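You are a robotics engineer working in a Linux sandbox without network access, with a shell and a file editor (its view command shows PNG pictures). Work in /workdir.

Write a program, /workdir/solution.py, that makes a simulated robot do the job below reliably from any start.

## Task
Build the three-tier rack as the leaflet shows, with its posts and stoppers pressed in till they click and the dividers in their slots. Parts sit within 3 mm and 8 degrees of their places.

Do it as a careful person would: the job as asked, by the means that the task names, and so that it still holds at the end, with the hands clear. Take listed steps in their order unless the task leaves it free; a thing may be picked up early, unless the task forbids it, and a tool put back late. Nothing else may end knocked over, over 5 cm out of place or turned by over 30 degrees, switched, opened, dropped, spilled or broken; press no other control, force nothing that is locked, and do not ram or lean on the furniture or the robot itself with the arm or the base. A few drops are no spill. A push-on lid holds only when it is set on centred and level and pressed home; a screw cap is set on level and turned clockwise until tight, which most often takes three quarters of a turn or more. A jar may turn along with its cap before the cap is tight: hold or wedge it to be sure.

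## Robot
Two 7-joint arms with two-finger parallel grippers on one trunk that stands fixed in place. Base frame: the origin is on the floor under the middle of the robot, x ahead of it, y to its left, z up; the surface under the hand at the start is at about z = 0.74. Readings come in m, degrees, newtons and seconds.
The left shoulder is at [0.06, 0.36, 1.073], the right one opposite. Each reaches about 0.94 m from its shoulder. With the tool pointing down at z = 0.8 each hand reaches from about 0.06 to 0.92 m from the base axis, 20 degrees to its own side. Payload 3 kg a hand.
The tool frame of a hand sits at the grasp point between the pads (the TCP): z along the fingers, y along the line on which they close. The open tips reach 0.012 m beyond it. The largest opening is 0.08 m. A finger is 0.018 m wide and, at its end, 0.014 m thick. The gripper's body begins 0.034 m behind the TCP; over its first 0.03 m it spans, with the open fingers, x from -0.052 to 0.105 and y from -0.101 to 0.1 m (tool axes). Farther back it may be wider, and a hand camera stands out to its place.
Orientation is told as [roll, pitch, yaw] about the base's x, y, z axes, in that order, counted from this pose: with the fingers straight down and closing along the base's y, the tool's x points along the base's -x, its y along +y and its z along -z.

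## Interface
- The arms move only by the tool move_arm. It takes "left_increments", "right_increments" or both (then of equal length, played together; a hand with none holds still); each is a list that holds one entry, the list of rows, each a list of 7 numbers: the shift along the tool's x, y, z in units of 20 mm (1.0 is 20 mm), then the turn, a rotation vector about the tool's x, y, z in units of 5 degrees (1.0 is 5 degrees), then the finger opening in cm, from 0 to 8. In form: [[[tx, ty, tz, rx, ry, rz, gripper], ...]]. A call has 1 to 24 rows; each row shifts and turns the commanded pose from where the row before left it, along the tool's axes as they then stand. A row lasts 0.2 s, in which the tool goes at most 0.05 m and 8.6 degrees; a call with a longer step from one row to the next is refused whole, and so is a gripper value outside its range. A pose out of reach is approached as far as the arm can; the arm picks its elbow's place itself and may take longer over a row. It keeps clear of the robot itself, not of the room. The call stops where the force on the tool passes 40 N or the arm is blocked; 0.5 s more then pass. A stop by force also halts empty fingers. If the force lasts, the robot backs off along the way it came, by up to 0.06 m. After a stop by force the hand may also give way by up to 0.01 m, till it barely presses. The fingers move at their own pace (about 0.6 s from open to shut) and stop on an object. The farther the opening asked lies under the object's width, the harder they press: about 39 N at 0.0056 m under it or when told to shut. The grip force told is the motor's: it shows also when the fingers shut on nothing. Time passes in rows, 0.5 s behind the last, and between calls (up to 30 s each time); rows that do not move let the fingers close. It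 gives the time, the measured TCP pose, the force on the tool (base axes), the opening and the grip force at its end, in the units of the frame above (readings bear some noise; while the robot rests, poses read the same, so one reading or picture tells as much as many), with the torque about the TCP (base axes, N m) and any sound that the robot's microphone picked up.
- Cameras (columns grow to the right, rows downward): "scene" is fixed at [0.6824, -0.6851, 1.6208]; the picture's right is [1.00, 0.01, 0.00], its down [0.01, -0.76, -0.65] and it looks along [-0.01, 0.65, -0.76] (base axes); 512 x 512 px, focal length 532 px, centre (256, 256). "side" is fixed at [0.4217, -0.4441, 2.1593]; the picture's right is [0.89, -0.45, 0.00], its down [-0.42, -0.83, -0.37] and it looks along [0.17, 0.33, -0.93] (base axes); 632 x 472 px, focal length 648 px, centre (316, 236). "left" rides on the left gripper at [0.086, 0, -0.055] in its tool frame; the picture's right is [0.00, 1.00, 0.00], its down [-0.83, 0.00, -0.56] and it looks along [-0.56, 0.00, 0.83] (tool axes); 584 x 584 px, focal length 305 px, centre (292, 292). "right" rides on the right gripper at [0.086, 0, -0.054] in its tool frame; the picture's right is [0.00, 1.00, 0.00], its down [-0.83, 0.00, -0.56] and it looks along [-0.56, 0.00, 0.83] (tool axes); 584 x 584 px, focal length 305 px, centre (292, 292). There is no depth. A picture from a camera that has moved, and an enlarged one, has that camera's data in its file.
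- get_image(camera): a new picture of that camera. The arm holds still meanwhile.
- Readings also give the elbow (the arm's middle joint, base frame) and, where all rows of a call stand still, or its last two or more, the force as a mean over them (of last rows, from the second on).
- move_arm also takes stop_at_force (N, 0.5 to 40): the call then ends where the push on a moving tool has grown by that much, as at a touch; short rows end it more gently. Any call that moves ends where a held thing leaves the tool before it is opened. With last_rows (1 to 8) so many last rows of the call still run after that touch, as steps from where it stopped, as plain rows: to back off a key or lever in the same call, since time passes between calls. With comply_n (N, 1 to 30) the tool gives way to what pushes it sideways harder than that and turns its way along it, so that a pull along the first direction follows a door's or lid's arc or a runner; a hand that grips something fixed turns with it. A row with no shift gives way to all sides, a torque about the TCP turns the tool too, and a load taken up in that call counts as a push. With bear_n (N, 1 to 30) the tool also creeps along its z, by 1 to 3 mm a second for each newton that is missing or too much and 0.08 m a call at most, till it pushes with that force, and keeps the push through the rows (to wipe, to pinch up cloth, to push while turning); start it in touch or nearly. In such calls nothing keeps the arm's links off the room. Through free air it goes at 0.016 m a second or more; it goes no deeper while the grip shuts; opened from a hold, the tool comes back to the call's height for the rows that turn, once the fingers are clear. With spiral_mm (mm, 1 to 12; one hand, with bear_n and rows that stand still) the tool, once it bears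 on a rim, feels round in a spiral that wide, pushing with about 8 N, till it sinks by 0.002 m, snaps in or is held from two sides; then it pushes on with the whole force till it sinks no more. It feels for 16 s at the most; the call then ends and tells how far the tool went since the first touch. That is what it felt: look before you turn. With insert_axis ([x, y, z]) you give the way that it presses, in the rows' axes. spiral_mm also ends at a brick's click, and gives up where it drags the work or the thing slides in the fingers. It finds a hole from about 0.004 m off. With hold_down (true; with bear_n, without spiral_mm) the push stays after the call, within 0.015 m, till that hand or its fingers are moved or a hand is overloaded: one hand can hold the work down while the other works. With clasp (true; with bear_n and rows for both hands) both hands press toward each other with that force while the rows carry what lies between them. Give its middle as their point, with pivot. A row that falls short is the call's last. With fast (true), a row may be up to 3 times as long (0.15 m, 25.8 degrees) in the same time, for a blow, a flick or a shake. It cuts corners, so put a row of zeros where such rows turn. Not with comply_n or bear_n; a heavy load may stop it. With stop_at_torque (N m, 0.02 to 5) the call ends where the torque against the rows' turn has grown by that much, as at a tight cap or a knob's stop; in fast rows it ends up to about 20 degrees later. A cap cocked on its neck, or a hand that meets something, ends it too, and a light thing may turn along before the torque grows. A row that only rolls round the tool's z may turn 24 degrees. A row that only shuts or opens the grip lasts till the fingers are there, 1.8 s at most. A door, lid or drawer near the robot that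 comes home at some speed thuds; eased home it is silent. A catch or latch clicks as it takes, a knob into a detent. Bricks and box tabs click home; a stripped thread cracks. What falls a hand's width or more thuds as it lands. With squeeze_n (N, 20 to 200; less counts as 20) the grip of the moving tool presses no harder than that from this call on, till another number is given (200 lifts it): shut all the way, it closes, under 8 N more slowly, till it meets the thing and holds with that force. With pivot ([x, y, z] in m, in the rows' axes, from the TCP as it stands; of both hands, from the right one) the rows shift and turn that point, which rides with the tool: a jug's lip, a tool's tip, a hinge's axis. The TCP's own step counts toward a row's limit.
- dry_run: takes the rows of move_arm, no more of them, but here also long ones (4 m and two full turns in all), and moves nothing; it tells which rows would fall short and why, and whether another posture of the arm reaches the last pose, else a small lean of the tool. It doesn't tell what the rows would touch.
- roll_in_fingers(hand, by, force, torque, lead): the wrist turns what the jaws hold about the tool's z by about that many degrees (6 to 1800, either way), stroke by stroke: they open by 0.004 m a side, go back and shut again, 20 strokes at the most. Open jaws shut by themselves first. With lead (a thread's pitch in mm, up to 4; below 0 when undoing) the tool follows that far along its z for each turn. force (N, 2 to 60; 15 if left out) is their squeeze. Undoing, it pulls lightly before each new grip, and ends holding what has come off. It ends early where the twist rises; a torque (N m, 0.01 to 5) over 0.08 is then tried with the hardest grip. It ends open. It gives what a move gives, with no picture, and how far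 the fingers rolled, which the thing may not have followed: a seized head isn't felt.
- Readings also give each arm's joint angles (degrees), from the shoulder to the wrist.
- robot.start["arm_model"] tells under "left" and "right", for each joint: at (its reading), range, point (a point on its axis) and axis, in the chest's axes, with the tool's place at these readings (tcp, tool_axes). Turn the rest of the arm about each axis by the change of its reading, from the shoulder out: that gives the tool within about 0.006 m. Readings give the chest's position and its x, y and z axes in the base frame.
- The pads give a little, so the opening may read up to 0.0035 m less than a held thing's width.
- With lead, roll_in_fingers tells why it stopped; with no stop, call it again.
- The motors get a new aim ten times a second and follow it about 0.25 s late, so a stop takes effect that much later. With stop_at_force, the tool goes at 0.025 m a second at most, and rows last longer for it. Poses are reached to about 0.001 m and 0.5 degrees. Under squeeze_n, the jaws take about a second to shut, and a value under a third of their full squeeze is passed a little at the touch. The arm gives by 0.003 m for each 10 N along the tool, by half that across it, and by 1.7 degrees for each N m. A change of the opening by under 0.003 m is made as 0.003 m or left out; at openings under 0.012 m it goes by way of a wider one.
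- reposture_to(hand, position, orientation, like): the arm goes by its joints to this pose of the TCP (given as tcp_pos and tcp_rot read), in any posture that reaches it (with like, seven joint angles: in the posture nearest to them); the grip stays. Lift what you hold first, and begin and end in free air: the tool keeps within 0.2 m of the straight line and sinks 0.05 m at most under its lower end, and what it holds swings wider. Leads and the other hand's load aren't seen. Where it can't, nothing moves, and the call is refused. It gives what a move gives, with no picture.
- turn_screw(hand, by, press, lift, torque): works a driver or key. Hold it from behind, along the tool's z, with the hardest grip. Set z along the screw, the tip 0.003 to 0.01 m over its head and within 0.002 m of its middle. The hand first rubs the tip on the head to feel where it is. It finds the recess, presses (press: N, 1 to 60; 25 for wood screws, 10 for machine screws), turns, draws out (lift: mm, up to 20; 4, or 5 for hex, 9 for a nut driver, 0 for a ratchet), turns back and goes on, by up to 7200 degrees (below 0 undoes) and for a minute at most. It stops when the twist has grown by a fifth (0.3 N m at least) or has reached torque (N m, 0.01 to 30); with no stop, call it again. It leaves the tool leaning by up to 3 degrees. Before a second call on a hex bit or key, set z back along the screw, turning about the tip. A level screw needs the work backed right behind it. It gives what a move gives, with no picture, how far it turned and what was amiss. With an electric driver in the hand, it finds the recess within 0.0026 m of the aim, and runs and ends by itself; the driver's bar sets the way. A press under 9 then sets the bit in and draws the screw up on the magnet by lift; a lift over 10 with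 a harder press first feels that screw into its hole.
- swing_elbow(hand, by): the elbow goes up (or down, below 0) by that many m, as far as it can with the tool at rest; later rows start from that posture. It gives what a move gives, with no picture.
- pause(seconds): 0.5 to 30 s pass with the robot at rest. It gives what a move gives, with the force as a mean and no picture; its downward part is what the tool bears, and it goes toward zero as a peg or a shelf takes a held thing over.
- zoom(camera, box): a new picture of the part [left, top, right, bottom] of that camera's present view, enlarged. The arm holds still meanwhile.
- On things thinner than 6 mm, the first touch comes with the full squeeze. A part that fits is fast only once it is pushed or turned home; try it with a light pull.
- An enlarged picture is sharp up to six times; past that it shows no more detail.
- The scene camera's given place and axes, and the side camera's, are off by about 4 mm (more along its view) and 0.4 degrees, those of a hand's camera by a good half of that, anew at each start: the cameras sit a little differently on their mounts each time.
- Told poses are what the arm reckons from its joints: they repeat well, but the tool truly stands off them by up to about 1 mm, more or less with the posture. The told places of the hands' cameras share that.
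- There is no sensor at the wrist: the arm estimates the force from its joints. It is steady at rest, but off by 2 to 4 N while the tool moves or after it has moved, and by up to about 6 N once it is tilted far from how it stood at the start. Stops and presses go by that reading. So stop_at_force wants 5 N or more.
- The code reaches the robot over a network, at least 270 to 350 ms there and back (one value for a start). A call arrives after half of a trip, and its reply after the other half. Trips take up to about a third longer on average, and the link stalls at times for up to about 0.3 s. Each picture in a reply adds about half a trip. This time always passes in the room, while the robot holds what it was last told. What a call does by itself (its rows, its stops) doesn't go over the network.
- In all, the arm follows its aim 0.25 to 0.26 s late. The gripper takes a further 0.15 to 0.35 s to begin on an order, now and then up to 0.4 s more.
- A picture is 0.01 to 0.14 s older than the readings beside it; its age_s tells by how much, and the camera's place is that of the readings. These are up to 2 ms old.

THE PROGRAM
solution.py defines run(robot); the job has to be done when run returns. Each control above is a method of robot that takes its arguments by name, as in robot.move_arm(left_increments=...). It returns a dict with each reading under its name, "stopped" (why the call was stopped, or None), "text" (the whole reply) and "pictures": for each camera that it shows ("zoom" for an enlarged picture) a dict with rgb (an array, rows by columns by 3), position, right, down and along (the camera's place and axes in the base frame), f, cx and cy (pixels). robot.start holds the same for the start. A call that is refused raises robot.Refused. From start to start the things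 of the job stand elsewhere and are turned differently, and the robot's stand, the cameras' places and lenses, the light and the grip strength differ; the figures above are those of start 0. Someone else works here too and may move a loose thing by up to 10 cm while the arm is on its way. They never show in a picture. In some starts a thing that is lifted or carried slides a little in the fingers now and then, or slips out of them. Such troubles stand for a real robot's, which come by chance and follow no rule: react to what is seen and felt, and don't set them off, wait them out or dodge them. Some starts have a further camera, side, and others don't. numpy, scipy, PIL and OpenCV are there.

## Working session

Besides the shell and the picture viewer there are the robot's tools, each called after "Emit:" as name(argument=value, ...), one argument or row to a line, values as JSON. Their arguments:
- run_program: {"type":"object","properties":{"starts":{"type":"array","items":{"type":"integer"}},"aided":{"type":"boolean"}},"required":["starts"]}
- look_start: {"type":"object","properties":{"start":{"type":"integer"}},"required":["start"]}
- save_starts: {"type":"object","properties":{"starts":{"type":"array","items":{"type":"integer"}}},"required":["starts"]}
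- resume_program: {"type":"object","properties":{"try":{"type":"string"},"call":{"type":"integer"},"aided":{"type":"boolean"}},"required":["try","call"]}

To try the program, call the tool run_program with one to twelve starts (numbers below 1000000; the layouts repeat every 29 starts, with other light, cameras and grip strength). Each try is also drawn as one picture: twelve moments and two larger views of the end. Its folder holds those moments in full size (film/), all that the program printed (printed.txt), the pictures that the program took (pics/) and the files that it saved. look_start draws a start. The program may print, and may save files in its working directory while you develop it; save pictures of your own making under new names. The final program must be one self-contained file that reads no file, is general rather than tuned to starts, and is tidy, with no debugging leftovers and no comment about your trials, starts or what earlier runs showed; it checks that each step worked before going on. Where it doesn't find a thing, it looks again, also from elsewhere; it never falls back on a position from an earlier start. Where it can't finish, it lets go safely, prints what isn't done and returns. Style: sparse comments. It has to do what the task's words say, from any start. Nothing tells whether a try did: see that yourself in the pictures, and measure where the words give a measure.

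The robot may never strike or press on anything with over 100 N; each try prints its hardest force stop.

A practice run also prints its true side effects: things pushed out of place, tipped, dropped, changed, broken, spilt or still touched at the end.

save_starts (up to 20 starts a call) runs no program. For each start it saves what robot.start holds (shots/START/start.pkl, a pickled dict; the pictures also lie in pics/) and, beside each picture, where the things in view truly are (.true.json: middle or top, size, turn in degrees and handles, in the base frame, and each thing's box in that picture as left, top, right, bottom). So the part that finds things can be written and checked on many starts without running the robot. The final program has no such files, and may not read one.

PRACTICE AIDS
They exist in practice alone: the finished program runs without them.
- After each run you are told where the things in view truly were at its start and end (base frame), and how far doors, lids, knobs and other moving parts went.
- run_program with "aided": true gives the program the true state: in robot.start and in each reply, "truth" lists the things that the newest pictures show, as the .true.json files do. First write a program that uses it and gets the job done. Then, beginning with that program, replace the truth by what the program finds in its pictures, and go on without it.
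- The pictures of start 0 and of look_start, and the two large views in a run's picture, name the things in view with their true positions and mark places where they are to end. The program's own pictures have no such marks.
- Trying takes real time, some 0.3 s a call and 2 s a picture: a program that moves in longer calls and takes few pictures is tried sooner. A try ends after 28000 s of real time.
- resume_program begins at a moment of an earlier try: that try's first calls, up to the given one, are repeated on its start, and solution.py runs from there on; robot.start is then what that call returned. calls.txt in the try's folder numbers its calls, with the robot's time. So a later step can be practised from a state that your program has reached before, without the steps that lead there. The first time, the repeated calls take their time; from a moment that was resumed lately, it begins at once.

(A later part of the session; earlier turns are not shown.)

```bash
cd /workdir/runs && echo == 150; grep -E 'SPOIL|found|work free|  drag|^STEP|^pick|^relay' 032_start150/log.txt | cut -c1-140 | sed -n '/SPOIL/,$p' | head -90
```

```text
== 150
SPOIL white post
   found white post [0.6427 0.1529 0.7744] lean 90
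STEP post lavender [0.6685 0.0282 0.7752]
relay post 48 [4.4, 4.4, 4.4, 4.5, 4.8, 5.0, 5.2, 5.3] 11.5
pick white post at [0.6427 0.1529 0.7744] left cost 11.52 (0.6746 0.1287 0.7815 -37.2 0.0 30.0)
pick white post at [ 0.5735 -0.291   0.7703] left cost 2.19 (0.5580 -0.2854 0.7779 -20.0 0.0 -38.0)
SPOIL white post
STEP post lavender [0.6674 0.0284 0.7751]
pick white post at [0.6369 0.232  0.7968] left cost 4.41 (0.6369 0.2320 0.8203 -45.0 0.0 0.0)
STEP tray lavender [ 0.7346 -0.0716  0.8541]
pick pink tray at [0.7751 0.1936 0.7691] left cost 1.38 (0.7757 0.2850 0.7792 -0.4 0.0 -12.0)
   found white post [ 0.6324 -0.0965  0.7589] lean 91
relay stopper 432 [2.0, 2.1, 2.1, 2.2, 2.3, 2.3, 2.3, 2.4] 5.3
pick white stopper at [ 0.5747 -0.0781  0.7764] left cost 5.35 (0.5747 -0.0781 0.7790 -28.1 0.0 0.0)
STEP post pink [ 0.7999 -0.1735  0.8797]
work free white post 48 [(1.9, [-18.1, -67.6]), (9.8, [-0.0, -30.0]), (9.9, [-7.8, -29.0]), (9.9, [-11.6, -43.5]), (9.9, [-0.0, -20.0]), (9.
   drag left (0.6321 -0.0965 0.7830 0.0 0.0 -38.0) [-16.7, -62.3, 0.0]
   found white post [ 0.6303 -0.1059  0.7579] lean 90
work free white post 47 [(1.6, [-18.1, -67.6]), (3.8, [-11.6, -43.5]), (4.1, [-0.0, -70.0]), (9.9, [-0.0, -20.0]), (9.9, [-5.2, -19.3]), (9.
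   drag left (0.6300 -0.1059 0.7820 -0.0 0.0 -38.0) [-16.5, -61.7, 0.0]
   found white post [ 0.6311 -0.113   0.7578] lean 90
work free white post 46 [(0.9, [-18.1, -67.6]), (2.2, [-11.6, -43.5]), (4.0, [-0.0, -70.0]), (9.9, [-5.2, -19.3]), (10.0, [-0.0, -20.0]), (1
   drag left (0.6329 -0.1130 0.7817 -0.0 0.0 -30.0) [-16.5, -61.6, 0.0]
   found white post [ 0.6318 -0.1208  0.7581] lean 90
work free white post 44 [(0.6, [-18.1, -67.6]), (2.2, [-11.6, -43.5]), (2.8, [-0.0, -70.0]), (10.0, [-10.0, -17.3]), (10.1, [-14.1, -14.1]),
   drag left (0.6289 -0.1009 0.7821 0.0 0.0 -38.0) [-16.4, -61.1, 0.0]
   found white post [ 0.633  -0.1265  0.758 ] lean 90
work free white post 43 [(0.9, [-18.1, -67.6]), (2.3, [-11.6, -43.5]), (2.3, [-0.0, -70.0]), (3.4, [-15.0, -26.0]), (3.8, [-7.8, -29.0]), (1
   drag left (0.6302 -0.1067 0.7819 0.0 0.0 -38.0) [-16.3, -60.9, 0.0]
   found white post [ 0.6343 -0.1333  0.7574] lean 91
work free white post 39 [(1.3, [-22.5, -39.0]), (1.6, [-15.0, -26.0]), (1.7, [-11.6, -43.5]), (1.9, [-21.2, -21.2]), (2.9, [-7.8, -29.0]), (
   drag left (0.6317 -0.1134 0.7812 -0.0 0.0 -38.0) [-20.0, -34.7, 0.0]
   found white post [ 0.6351 -0.1404  0.7602] lean 95
work free white post 38 [(-0.4, [-22.5, -39.0]), (0.5, [-11.6, -43.5]), (0.6, [-15.0, -26.0]), (0.6, [-21.2, -21.2]), (1.6, [-14.1, -14.1]),
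   drag left (0.6324 -0.1206 0.7833 0.0 0.0 -38.0) [-19.8, -34.2, 0.0]
   found white post [ 0.6337 -0.1461  0.7579] lean 91
work free white post 38 [(-0.2, [-11.6, -43.5]), (-0.1, [-22.5, -39.0]), (0.2, [-15.0, -26.0]), (0.3, [-21.2, -21.2]), (0.5, [-17.3, -10.0])
   drag left (0.6334 -0.1461 0.7820 0.0 0.0 -38.0) [-11.6, -43.5, 0.0]
pick white post at [0.6367 0.1281 0.7972] right cost 5.61 (0.6367 0.1281 0.8207 60.0 0.0 -12.0)
STEP post pink [0.8063 0.0247 0.8796]
pick white post at [0.5822 0.1806 0.7972] left cost 5.26 (0.5822 0.1806 0.8207 -75.0 0.0 -22.0)
STEP post pink [ 0.6629 -0.1695  0.8796]
pick white post at [0.6371 0.1803 0.7972] left cost 4.97 (0.6371 0.1803 0.8207 -75.0 0.0 -22.0)
   found white post [ 0.6345 -0.1539  0.7587] lean 90
STEP post pink [0.6661 0.0278 0.8796]
work free white post 37 [(-2.8, [-22.5, -39.0]), (-2.6, [-15.0, -26.0]), (-2.1, [-21.2, -21.2]), (-2.0, [-14.1, -14.1]), (-1.3, [-17.3, -10.
   drag left (0.6294 -0.1193 0.7827 -0.0 0.0 -38.0) [-19.5, -33.8, 0.0]
   found white post [ 0.6376 -0.1601  0.7579] lean 90
work free white post 32 [(-5.8, [-21.2, -21.2]), (-5.5, [-15.0, -26.0]), (-5.3, [-26.0, -15.0]), (-5.1, [-17.3, -10.0]), (-5.1, [-20.0, 0.0]
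   drag left (0.6324 -0.1255 0.7819 0.0 0.0 -38.0) [-21.2, -21.2, 0.0]
   found white post [ 0.6298 -0.1657  0.758 ] lean 90
work free white post 32 [(-3.2, [-15.0, -26.0]), (-3.0, [-14.1, -14.1]), (-2.9, [-7.8, -29.0]), (-2.6, [-10.0, -17.3]), (-2.4, [-17.3, -10.0
   drag left (0.6295 -0.1657 0.7821 -0.0 0.0 -38.0) [-15.0, -26.0, 0.0]
   found white post [ 0.638  -0.1715  0.7583] lean 90
work free white post 28 [(-6.7, [-21.2, -21.2]), (-6.4, [-26.0, -15.0]), (-6.4, [-17.3, -10.0]), (-6.2, [-19.3, -5.2]), (-6.0, [-20.0, 0.0])
   drag left (0.6427 -0.2061 0.7821 -180.0 0.0 38.0) [-21.2, -21.2, 0.0]
   found white post [ 0.6273 -0.1757  0.7581] lean 90
relay post 252 [2.4, 2.4, 2.4, 2.5, 2.5, 2.5, 2.5, 2.5] 8.1
pick white post at [ 0.6273 -0.1757  0.7581] right cost 8.11 (0.6315 -0.2054 0.7641 98.0 0.0 -12.0)
pick white post at [0.7121 0.1687 0.759 ] left cost 2.03 (0.7248 0.1792 0.7658 -140.3 0.0 -22.0)
STEP tray pink [ 0.7331 -0.0724  0.9586]
pick teal tray at [ 0.7784 -0.338   0.7685] right cost 0.09 (0.7169 -0.3377 0.7788 89.7 0.3 -0.1)
STEP divider teal [ 0.7333 -0.1031  0.9626]
pick yellow divider at [ 0.6154 -0.3657  0.7688] right cost 0.15 (0.6154 -0.3657 0.7808 -0.3 -0.0 -0.0)
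STEP divider teal [ 0.735  -0.0416  0.9626]
pick yellow divider at [ 0.6148 -0.4175  0.7694] right cost 1.34 (0.6148 -0.4175 0.7814 -0.4 0.0 -0.0)
STEP stopper teal [ 0.8001 -0.1734  0.9846]
pick white stopper at [ 0.5727 -0.0124  0.7763] right cost 1.71 (0.5718 -0.0112 0.7818 129.1 0.0 45.0)
STEP stopper teal [ 0.801  -0.1734  0.9846]
pick white stopper at [0.7533 0.2178 0.7608] left cost 1.81 (0.7521 0.2168 0.7664 -140.8 0.0 38.0)
SPOIL white stopper
   found white stopper [0.6966 0.1077 0.7607] lean 89
STEP stopper teal [ 0.801  -0.1734  0.9846]
pick white stopper at [0.6966 0.1077 0.7607] left cost 1.71 (0.6973 0.1090 0.7662 60.9 0.0 45.0)
STEP stopper teal [ 0.8008 -0.1723  0.9846]
pick white stopper at [ 0.7493 -0.211   0.76  ] right cost 3.74 (0.7464 -0.2190 0.7655 -109.9 0.0 45.0)
STEP stopper teal [0.8058 0.0253 0.9846]
relay stopper 432 [2.1, 2.2, 2.3, 2.3, 2.3, 2.3, 2.4, 2.4] 9.1
pick white stopper at [0.6542 0.0774 0.7607] left cost 9.07 (0.6488 0.0801 0.7690 63.4 0.0 38.0)
pick white stopper at [0.6922 0.2251 0.7613] left cost 1.70 (0.6962 0.2205 0.7684 -49.0 0.0 22.0)
```

```bash
cd /workdir && ls && cat build.sh mode.sh && wc -l src/* && ls runs | tail -30
```

```text
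bak
benches.pkl
build.sh
dev.py
e.py
e1.py
jt.py
lib0.py
log.txt
mode.sh
mont.py
mv.sh
pics
probe1.py
probe2.py
probe3.py
probe4.py
probe5.py
probe6.py
runs
shots
solution.py
src
start0
sub.py
t1.py
t_a.py
t_col.py
t_dbg.py
t_dbg2.py
t_drag.py
t_edges.py
t_faint.py
t_find.py
t_fit.py
t_fix.py
t_free.py
t_grips.py
t_ik.py
t_leaf.py
t_map.py
t_miss.py
t_move.py
t_multi.py
t_newb.py
t_plan.py
t_post.py
t_res.py
t_shape.py
t_slips.py
t_slot.py
t_stop.py
t_tilt.py
t_track.py
t_unused.py
t_why.py
t_x.py
t_z.py
tab.py
vis.py
#!/bin/sh
# build.sh [final]
cd /workdir
if [ "$1" = final ]; then cat src/*.py | grep -v '  #D$' | sed 's/^\( *\)#F /\1/' > solution.py; else cat src/*.py > solution.py; fi
python3 -c "import ast;ast.parse(open('solution.py').read())" && wc -l solution.py
#!/bin/sh
sed -i '$d' /workdir/src/15_dev.py; echo "DROPS, SEED, RESUME = $1  #D" >> /workdir/src/15_dev.py; /workdir/build.sh
   163 src/10_geometry.py
    68 src/15_dev.py
   274 src/20_vision.py
   416 src/30_bench.py
   323 src/40_arm.py
   297 src/50_planning.py
   818 src/60_job.py
  2359 total
028_start141
028_start142
028_start143
028_start144
029_start140
030_start140
031_start145
031_start147
031_start149
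031_start151
031_start153
031_start155
031_start161
031_start163
031_start164
031_start166
031_start168
031_start169
032_start146
032_start148
032_start150
032_start152
032_start154
032_start156
032_start157
032_start158
032_start159
032_start160
032_start162
032_start165
```

```bash
cd /workdir && cat src/60_job* | sed -n 1,420p
```

```text
PEGS = [flat(x, y, TRAY_HEIGHT - PEG) for x, y in SOCKETS]
SEATS = {'divider': [flat(x, 0, 0.004, 90) for x in SLOTS], 'post': PEGS, 'stopper': PEGS, 'tray': [flat(0, 0, TIER)]}
STEPS = [('divider', 'lavender'), ('post', 'lavender'), ('tray', 'lavender'), ('post', 'pink'), ('tray', 'pink'),
         ('divider', 'teal'), ('stopper', 'teal')]
DEPTH = {'divider': 0.036, 'post': PEG, 'stopper': PEG, 'tray': 0.012}
WIDTH = {'divider': (0.002, 0.007), 'post': (0.014, 0.021), 'stopper': (0.014, 0.046), 'tray': (0.0012, 0.008)}
VIEWS = [(0, -15), (90, 0), (170, 25)]
PECKS = MM * np.array([(0, 0), (0, 1), (0, -1), (0, 0), (1.5, 0), (-1.5, 0),
                       (0, 0), (3.5, 0), (-3.5, 0), (0, 2), (0, -2)])


class GiveUp(Exception):
    """The job cannot be finished."""


class Worker:
    """Moves the arms about the bench, and takes, sets down and fits single parts."""

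    def __init__(self, robot):
        self.arms = self.left, self.right = Arm(robot, 'left'), Arm(robot, 'right')
        self.left.other, self.right.other = self.right, self.left
        self.bench = Bench()

    def room(self, without=None):
        gone = [part for thing in (without, self.left.held, self.right.held) if thing
                for part in self.bench.stack(thing)]
        return Room(self.bench, [thing for thing in self.bench.things if thing not in gone])

    @staticmethod
    def way(arm, goal, room):
        """The stances up and across to above the goal, and those down to it."""
        level = arm.held is not None and arm.held.kind == 'tray'
        legs = room.route(arm, arm.stance, goal, hand_cloud(arm.opening, arm.held, arm.hold), level)
        parts = [legs[:-1], legs[-1:]] if len(legs) > 1 and legs[-1][0, 2] > goal[2] + 0.04 else [legs]
        return [sweep(part, 0.03 if arm.held else 0.045) for part in parts]

    @staticmethod
    def fly(arm, way):
        arm.glide(way[0])
        arm.raise_elbow(0.1 if arm.miss(arm.parked) < 0.02 and not arm.held else 0.008)
        for path in way[1:]:
            arm.go(np.vstack([arm.stance, path[1:]]))

    def park(self, arm):
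        arm.untangle()
        if arm.miss(arm.parked) > 0.02:
            self.fly(arm, self.way(arm, arm.parked, self.room()))

    def travel(self, arm, goal):
        arm.untangle()
        way = self.way(arm, goal, self.room())
        if arm.gap(np.vstack(way)) < 0.02:
            self.park(arm.other)
        self.fly(arm, way)
        if arm.miss(goal) > 0.01:
            raise Trouble(f'the {arm.side} arm falls short')

    def look(self, arm, point, turn, pitch, distance=0.27):
        room, cloud = self.room(), hand_cloud(0.08)
        stance = arm.aimed(point, -arm.sign * turn, pitch, distance, 22)
        stance[2] = max(stance[2], 0.94)
        for _ in range(100):
            stretch, roll, bend = (value[0] for value in arm.posture(stance)[:3])
            if not 0.38 < stretch < 0.685:
                stance[:2] += 0.005 * np.sign(0.5 - stretch) * unit(stance[:2] - arm.shoulder[:2])
            elif bend < 14 or roll > 100:
                stance[5] *= 0.9
            elif (room.sunk(room.wide, apply(frames(stance)[0], cloud)) > -LIFT
                  or room.sunk(room.broad, arm.forearm(stance)[0]) > -0.08):
                stance[2] += 0.01
        arm.opening = 0.08
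        self.travel(arm, stance)
        return arm.shot()

    def look_round(self, x, y):
        arm = min((arm for arm in self.arms if not arm.held), key=lambda arm: abs(y - arm.shoulder[1]))
        height = max(self.room().top[cell_of(np.array([x, y]))], BOARD)
        return [self.look(arm, (x, y, height), *view) for view in VIEWS]

    def survey(self):
        if RESUME and self.bench.things: return  #D
        bench = self.bench = Bench()
        shots = []
        for x, y in ((0.56, 0.23), (0.66, 0.34), (0.5, 0.14)):
            for arm in self.arms:
                self.travel(arm, np.array([x, arm.sign * y - 0.03, 1.1, 0, 0, 0]))
                shots.append(arm.shot())
            bench.find_trays(shots, 0.15)
            if not bench.missing('tray'):
                break
        else:
            raise Trouble('a tray is not to be seen')
        trays = sorted(bench.things, key=lambda tray: -tray.middle[1])
        for arm, tray in ((self.left, trays[0]), (self.right, trays[2])):
            shots += [self.look(arm, tray.middle - (0.04, 0, 0), *view) for view in VIEWS]
        shots.append(self.look(self.right, trays[1].middle, 170, 25, 0.33))
        drifts = {shot: spread(0.5, 0.04) for shot in shots}
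        fit(shots, bench.scene, [resting(thing) for thing in bench.things], (8, 4, 2), drifts, spread(2.5, 0.25))
        bench.find_standing(shots)
        bench.find_kit()
        if bench.kit is None:
            raise Trouble('the posts and dividers are not to be seen')
        fit(shots, bench.scene, [resting(thing) for thing in bench.things], (4, 2), drifts, spread(2.5, 0.25))
        bench.find_leaflet(shots)
        bench.find_table(shots)
        bench.find_stoppers(shots)
        note_bench(bench)  #D
        self.search(bench.doubts)

    def search(self, spots):
        """Looks round these spots, and then over the whole table, till every part is found."""
        bench, shots, visited = self.bench, [], []
        spots = list(spots) + [apply(bench.kit.pose, (x, y, 0))[:2] for x in (0.06, 0.24) for y in (0.25, -0.25)]
        most = len(spots) + 4
        while spots and len(visited) < most and any(bench.missing(kind) for kind in COUNTS):
            spot = spots.pop(0)
            if all(np.linalg.norm(np.subtract(spot, other)) > 0.06 for other in visited):
                note('search', np.array(spot), {kind: bench.missing(kind) for kind in COUNTS})  #D
                visited.append(spot)
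                shots += self.look_round(*spot)
                dump(f'search{_LOG["pic"]:03d}_{len(visited)}', self, shots[-3:])  #D
                known = list(bench.things)  #D
                bench.find_missing(shots, spot)
                note_picture('search', shots[-3:], [t for t in bench.things if t not in known], bench.scene)  #D
                for t in bench.things: note('   found', t, t.middle, 'lean', round(lean(t.pose))) if t not in known else None  #D
                spots = bench.doubts[:len(visited) % 2] + spots

    def hunt(self, kind):
        """Looks farther afield if a part of this kind is still missing."""
        for xs, ys in (((-0.02, 0.26), (0, 0.45, -0.45)), ((0.04, 0.17), (0.16, -0.16, 0.36, -0.36))):
            if self.bench.missing(kind):
                self.search([apply(self.bench.kit.pose, (x, y, 0))[:2] for y in ys for x in xs])
        if self.bench.missing(kind):
            raise GiveUp(f'a {kind} is not to be found')

    def review(self):
        """Checks from above that the loose things are where they were, and looks for those that are not."""
        bench = self.bench
        shots = [self.look(self.left if y > 0 else self.right, apply(bench.kit.pose, (0.1, y, 0)), *view, 0.33)
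                 for y in (0.25, -0.25, -0.01) for view in VIEWS[:2]]
        note_picture('review', shots[::2], bench.things, bench.scene)  #D
        gone = [thing for thing in bench.loose(*COUNTS) if not bench.confirm(shots, thing)]
        for thing in gone:
            if bench.load(thing):
                self.find_rack()
            else:
                bench.things.remove(thing)
        self.search([thing.middle[:2] for thing in gone])

    def find_rack(self):
        self.bench.find_rack(self.look_round(*self.bench.top_tier().middle[:2]))

    def lose(self, thing):
        for part in self.bench.stack(thing):
            self.bench.things.remove(part)
        self.search([thing.middle[:2]])

    def confirm(self, arm, thing):
        shot = arm.shot()
        there = self.bench.confirm([shot], thing)
        note_picture(f'at_{thing.kind}', [shot], [thing], self.bench.scene)  #D
        if not there:
            if self.bench.load(thing):
                self.find_rack()
            else:
                self.lose(thing)
            raise Trouble(f'the {thing} is not where it was')

    def choose(self, things, ways, goals, before=None, after=None):
        """The best plan for taking one of these things to one of these goals, if there is any."""
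        before, best = before or self.room(), None
        for thing in things:
            later = after or (self.room(thing) if thing.kind == 'tray' else before)
            for arm in self.arms:
                extra = 0.0
                if thing.kind == 'post' and thing.upright:
                    # Posts beside the rack go first. The right arm reaches only the nearest, so they are kept for it.
                    extra = (4 * ramp(self.bench.from_rack(thing), 0.05, 0.08) + (arm is self.right)
                             + 20 * max(arm.sign * (other.middle - thing.middle)[1] for other in things))
                limit = best.cost if best else np.inf
                best = planned(arm, thing, ways, goals, before, later, None, limit, extra) or best
        return best

    def grasp(self, plan):
        arm, thing = plan.arm, plan.thing
        note(f'pick {thing} at', thing.middle, arm.side, f'cost {plan.cost:.2f}', st(plan.pick))  #D
        above = 0.06 if thing.kind == 'tray' else 0.045
        for _ in range(3):
            arm.opening = 0.05 if thing.upright and thing.kind not in RADIUS else 0.08
            self.travel(arm, self.hover(arm, plan.pick, above))
            self.confirm(arm, thing)
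            plan = planned(arm, thing, plan.ways, plan.goals, self.room(), self.room(thing), plan.pick)
            if plan is None:
                raise Trouble(f'the {thing} does not lie as it seemed')
            if arm.miss(self.hover(arm, plan.pick, above)) < 0.015:
                break
        note('   grip', st(plan.pick), f'{plan.opening:.3f} cost {plan.cost:.2f}')  #D
        thing.failed.append(plan.pick)
        arm.opening = plan.opening
        self.travel(arm, raised(arm.stance, -0.003))
        self.travel(arm, raised(plan.pick, above - 0.003))
        arm.settle(raised(plan.pick, above - 0.012))
        if arm.line(plan.pick, 0.005, stop_at_force=10) and arm.miss(plan.pick) > 4 * MM:
            raise Trouble(f'the fingers met something on the way to the {thing}')
        edgewise = thing.kind == 'divider' and not thing.upright
        if edgewise:
            arm.lower(0.003, 6, 0.001)
            arm.ease()
        arm.grip(0.0)
        narrowest, widest = (0.033, 0.0415) if edgewise else WIDTH[thing.kind]
        if not narrowest < arm.width < widest:
            raise Trouble(f'the fingers missed the {thing}')
        thing.failed.clear()
        arm.origin = thing.pose
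        aside = apply(inverse(arm.tool), plan.pick[:3]) * (1, 0, 1)
        if thing.kind in RADIUS and arm.width < 0.024:
            thing.pose = squared(thing, plan.pick[3])
        self.bench.move(thing, arm.tool @ pose(aside) @ inverse(frames(plan.pick)[0]) @ thing.pose)
        arm.take(thing, plan.opening)

    def pick(self, plan):
        self.grasp(plan)
        plan.arm.lift(0.03, 0.008)
        return plan.arm

    def hover(self, arm, pick, height):
        """The stance above a grip at which the fingers can stand open."""
        room = self.room()
        tips = apply(frames(pick)[0], finger_cloud(arm.opening))
        return raised(pick, max(height, room.sunk(room.snug, tips) + 0.005))

    def watch(self, arm, point):
        """Brings the free hand to where its camera sees the other hand's work from the side."""
        helper, room = arm.other, self.room()
        helper.opening = 0.08
        stances = [helper.aimed(point, yaw, slope - 56, distance) for yaw in range(0, 360, 15)
                   for slope in (20, 30, 40) for distance in (0.26, 0.32, 0.4)]
        stances = np.vstack([helper.stance, helper.unwound(np.array(stances))])
        cameras = frames(stances) @ helper.mount
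        sight = point - cameras[:, :3, 3]
        distance = np.linalg.norm(sight, axis=1)
        costs = (0.5 * helper.strain(stances) + 4 * distance + 4 * (1 - np.abs(unit(sight) @ arm.tool[:3, 1]))
                 + np.minimum(np.abs(stances - helper.stance) @ LIKENESS / 6, 0.5)
                 + 5 * arm.hides(point + 0.012 * np.vstack([np.eye(3), -np.eye(3)]), cameras[:, :3, 3]))
        if self.bench.leaflet and arm.held.colour == 'white':
            # A white part shows badly against the leaflet.
            back = inverse(self.bench.leaflet.pose)
            costs += 0.7 * np.isfinite(LEAFLET.entry(apply(back, point), unit(sight) @ back[:3, :3].T))
        costs[(unit(sight) * cameras[:, :3, 2]).sum(1) < 0.95] = np.inf
        for k in np.argsort(costs)[:np.isfinite(costs).sum()]:
            if (helper.gap(stances[k]) > 0.03 and room.in_sight(cameras[k, :3, 3], point)
                    and room.sunk(room.wide, apply(frames(stances[k])[0], hand_cloud(0.08))) < -LIFT
                    and room.sunk(room.broad, helper.forearm(stances[k])[0]) < -0.08):
                way = self.way(helper, stances[k], room)
                if helper.gap(np.vstack(way)) > 0.01:
                    note(f'   watch {k} cost {costs[k]:.2f}', st(stances[k]))  #D
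                    if k:
                        self.fly(helper, way)
                    return True
        note('   no watch')  #D
        return False

    def inspect(self, arm, tier, point, watched):
        """Measures how the held part lies in the fingers, and where the tier stands."""
        thing, bench = arm.held, self.bench
        shots = [arm.shot()]
        if watched:
            shots.append(arm.other.shot(point, 0.16 if thing.kind in RADIUS else 0.3))
        play = spread((4, 0.2, 4), (0.1, 8, 0.1)) if thing.kind == 'divider' else spread((4, 0.6, 4), (1.5, 8, 1.5))
        former, results = tier.pose, []
        dump(f'insp{_LOG["pic"] + 1:03d}', self, shots)  #D
        for tipped in (0, -22, 22) if thing.kind in RADIUS else (0,):
            thing.pose = arm.tool @ pose(turn=spin([0, tipped * DEG, 0])) @ arm.hold
            for shot in shots:
                shot.drift = np.eye(4)
            groups = [Loose([thing], arm.tool, play), Loose(bench.stack(tier), former, spread((4, 4, 0), (0, 0, 2)))]
            drifts = {shot: spread(1.5, 0.2) for shot in shots}
            quality = fit(shots, bench.scene, groups, (10, 6, 3, 2, 2), drifts, faint=True)
            note('   inspect', [(str(t), q[0], round(q[1], 2)) for t, q in quality.items()][:2], 'held', twist(inverse(arm.tool) @ thing.pose @ inverse(arm.hold)), 'tier', twist(inverse(former) @ tier.pose), 'drift', *[twist(sh.drift) for sh in shots])  #D
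            if not tipped: note_picture(f'insp_{thing.kind}', shots, list(quality), bench.scene, True)  #D
            results.append((quality[thing][1], thing.pose, quality[tier][1], tier.pose))
            bench.move(tier, former)
            if quality[thing][1] > 0.7:
                break
        share, thing.pose, tier_share, frame = max(results, key=lambda result: result[0])
        if tier_share < 0.35:
            self.find_rack()
            raise Trouble(f'the {tier} is not where it was')
        if share < 0.25:
            raise Trouble(f'the {thing} does not lie in the fingers as expected')
        bench.move(tier, frame)
        arm.take(thing, arm.clearance)

    def aim(self, arm, goals):
        _, stance, goal = setting(arm, arm.hold, arm.clearance, goals, self.room(), arm.stance[3], slack=SLACK)
        if goal is None:
            raise Trouble(f'the {arm.held} cannot be set down as it is held')
        note('   aim', st(stance), round(_, 1))  #D
        return stance, goal

    def lay(self, arm, goals):
        """Sets the held part down on the table."""
        thing = arm.held
        stance, goal = self.aim(arm, goals)
        self.travel(arm, raised(stance, 0.025))
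        arm.settle(raised(stance, 0.018))
        arm.line(raised(stance, -0.003), 0.003, stop_at_force=7)
        arm.ease()
        arm.release(arm.clearance)
        self.bench.move(thing, goal)
        thing.laid = True
        arm.lift(0.035)
        self.travel(arm, raised(stance, 0.05))
        arm.opening = 0.08
        self.travel(arm, raised(stance, 0.06))
        self.confirm(arm, thing)

    def draw_in(self, arm):
        """Carries a part low to behind the holders, from where it would not roll off the table."""
        room, cloud, best = self.room(), hand_cloud(arm.opening, arm.held, arm.hold), (np.inf, None)
        for x, y, kept in itertools.product((0.13, 0.17), np.arange(-0.34, 0.35, 0.04), (0, 1)):
            stance = np.append(apply(self.bench.kit.pose, (x, y, 0))[:2], arm.stance[2:] * (1, 1, 1, kept))
            stance[2] += max(room.sunk(room.wide, carried(stance, cloud)[0]) + LIFT, 0)
            cost = arm.strain(stance, 0.1)[0] + 10 * np.linalg.norm((stance - arm.stance)[:3])
            if (cost < best[0] and room.clears(arm, stance).all()
                    and np.vstack(self.way(arm, stance, room))[:, 2].max() < BOARD + 0.11):
                best = cost, stance
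        note('   draw in', round(float(best[0]), 1), best[1] is not None and st(best[1]))  #D
        if best[1] is not None:
            self.travel(arm, best[1])

    def drag(self, arm, thing, press, shift):
        """Slides a part along under the shut fingers."""
        arm.opening = 0.0
        self.travel(arm, raised(press, 0.03))
        arm.settle(raised(press, 0.012))
        arm.line(raised(press, -0.012), 0.002, stop_at_force=7)
        start = raised(arm.stance, -2.5 * MM)
        arm.follow(np.vstack([arm.stance, paced([start, start + np.pad(shift, (0, 3))], 0.005)]), stop_at_force=20)
        self.bench.move(thing, pose((arm.stance - start)[:3] * (1, 1, 0)) @ thing.pose)
        arm.lift(0.04)
        self.lose(thing)

    def pass_over(self, giver, goals):
        """The other hand takes a divider by its faces from the hand that holds it by its edges."""
        taker, thing = giver.other, giver.held
        meeting = handover(giver, goals, self.room())
        if meeting is None:
            raise Trouble('the divider cannot be passed to the other hand')
        mine, its, hold = meeting
        self.park(taker)
        self.travel(giver, mine)
        taker.opening = 0.05
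        self.fly(taker, self.way(taker, backed(its, 0.16), self.room()))
        taker.settle(backed(its, 0.05))
        thing.pose = giver.tool @ inverse(frames(mine)[0]) @ frames(its)[0] @ hold
        shots = [taker.shot(), giver.shot()]
        group = Loose([thing], giver.tool, spread((4, 1, 3), (3, 6, 2)))
        before = thing.pose  #D
        share = fit(shots, self.bench.scene, [group], (8, 4, 2), {shot: spread(1, 0.2) for shot in shots})[thing][1]
        note('   pass', round(share, 2), twist(inverse(before) @ thing.pose))  #D
        note_picture('pass', shots, [thing], self.bench.scene)  #D
        giver.take(thing, 0.056)
        its = stance_of(thing.pose @ inverse(hold), its[3])
        taker.opening = 0.02
        try:
            taker.settle(backed(its, 0.03))
            if share < 0.3 or taker.line(its, 0.005, stop_at_force=10) and taker.miss(its) > 4 * MM:
                raise Trouble('the other hand does not get to the divider')
            giver.held = None
            taker.grip(0.0)
            if WIDTH['divider'][0] < taker.width < WIDTH['divider'][1]:
                taker.take(thing, 0.02)
                taker.origin = giver.origin
                giver.release(0.056)
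            else:
                taker.release(0.02)
                giver.held = thing
                raise Trouble('the other hand missed the divider')
        finally:
            free = giver if taker.held or taker.dropped else taker
            free.line(backed(free.stance, 0.16))
            self.park(free)
        return taker

    def place(self, arm, goals, tier):
        """Fits the held part to its seat on a tier of the rack."""
        thing = arm.held
        first, goal = self.aim(arm, goals)
        seat, depth = inverse(tier.pose) @ goal, DEPTH[thing.kind]

        def stance(height, offset=(0, 0)):
            return stance_of(tier.pose @ seat @ pose((*offset, height)) @ inverse(arm.hold), first[3])

        def height():
            return thing.pose[2, 3] - (tier.pose @ seat)[2, 3]

        self.travel(arm, stance(depth + LIFT))
        point = goal[:3, 3] + UP * (depth + LIFT)
        watched = self.watch(arm, point)
        for offset in PECKS:
            for _ in range(0 if offset.any() else 3):
                if arm.miss(stance(depth + LIFT)) > 5 * MM:
                    arm.settle(stance(depth + LIFT))
                self.inspect(arm, tier, point, watched)
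                if self.room().crowding(stance(0), 2 * RADIUS.get(thing.kind, 0))[0] > 2 * SLACK:
                    raise Trouble(f'the {thing} has turned in the fingers')
                if arm.miss(stance(depth + LIFT)) < 5 * MM:
                    break
            arm.settle(stance(depth + 0.005, offset))
            arm.line(stance(-0.005, offset), 0.0025, stop_at_force=7)
            note(f'   down to {height() * 1000:.1f} mm, aside', mm(thing.pose[:2, 3] - (tier.pose @ seat)[:2, 3]))  #D
            if arm.clicked or height() < (PEG / 2 if thing.kind in RADIUS else 3.5 * MM):
                break
            arm.lift(depth + 0.007 - height(), 0.008)
        else:
            raise Trouble(f'the {thing} does not go into its place')
        if thing.kind in RADIUS:
```

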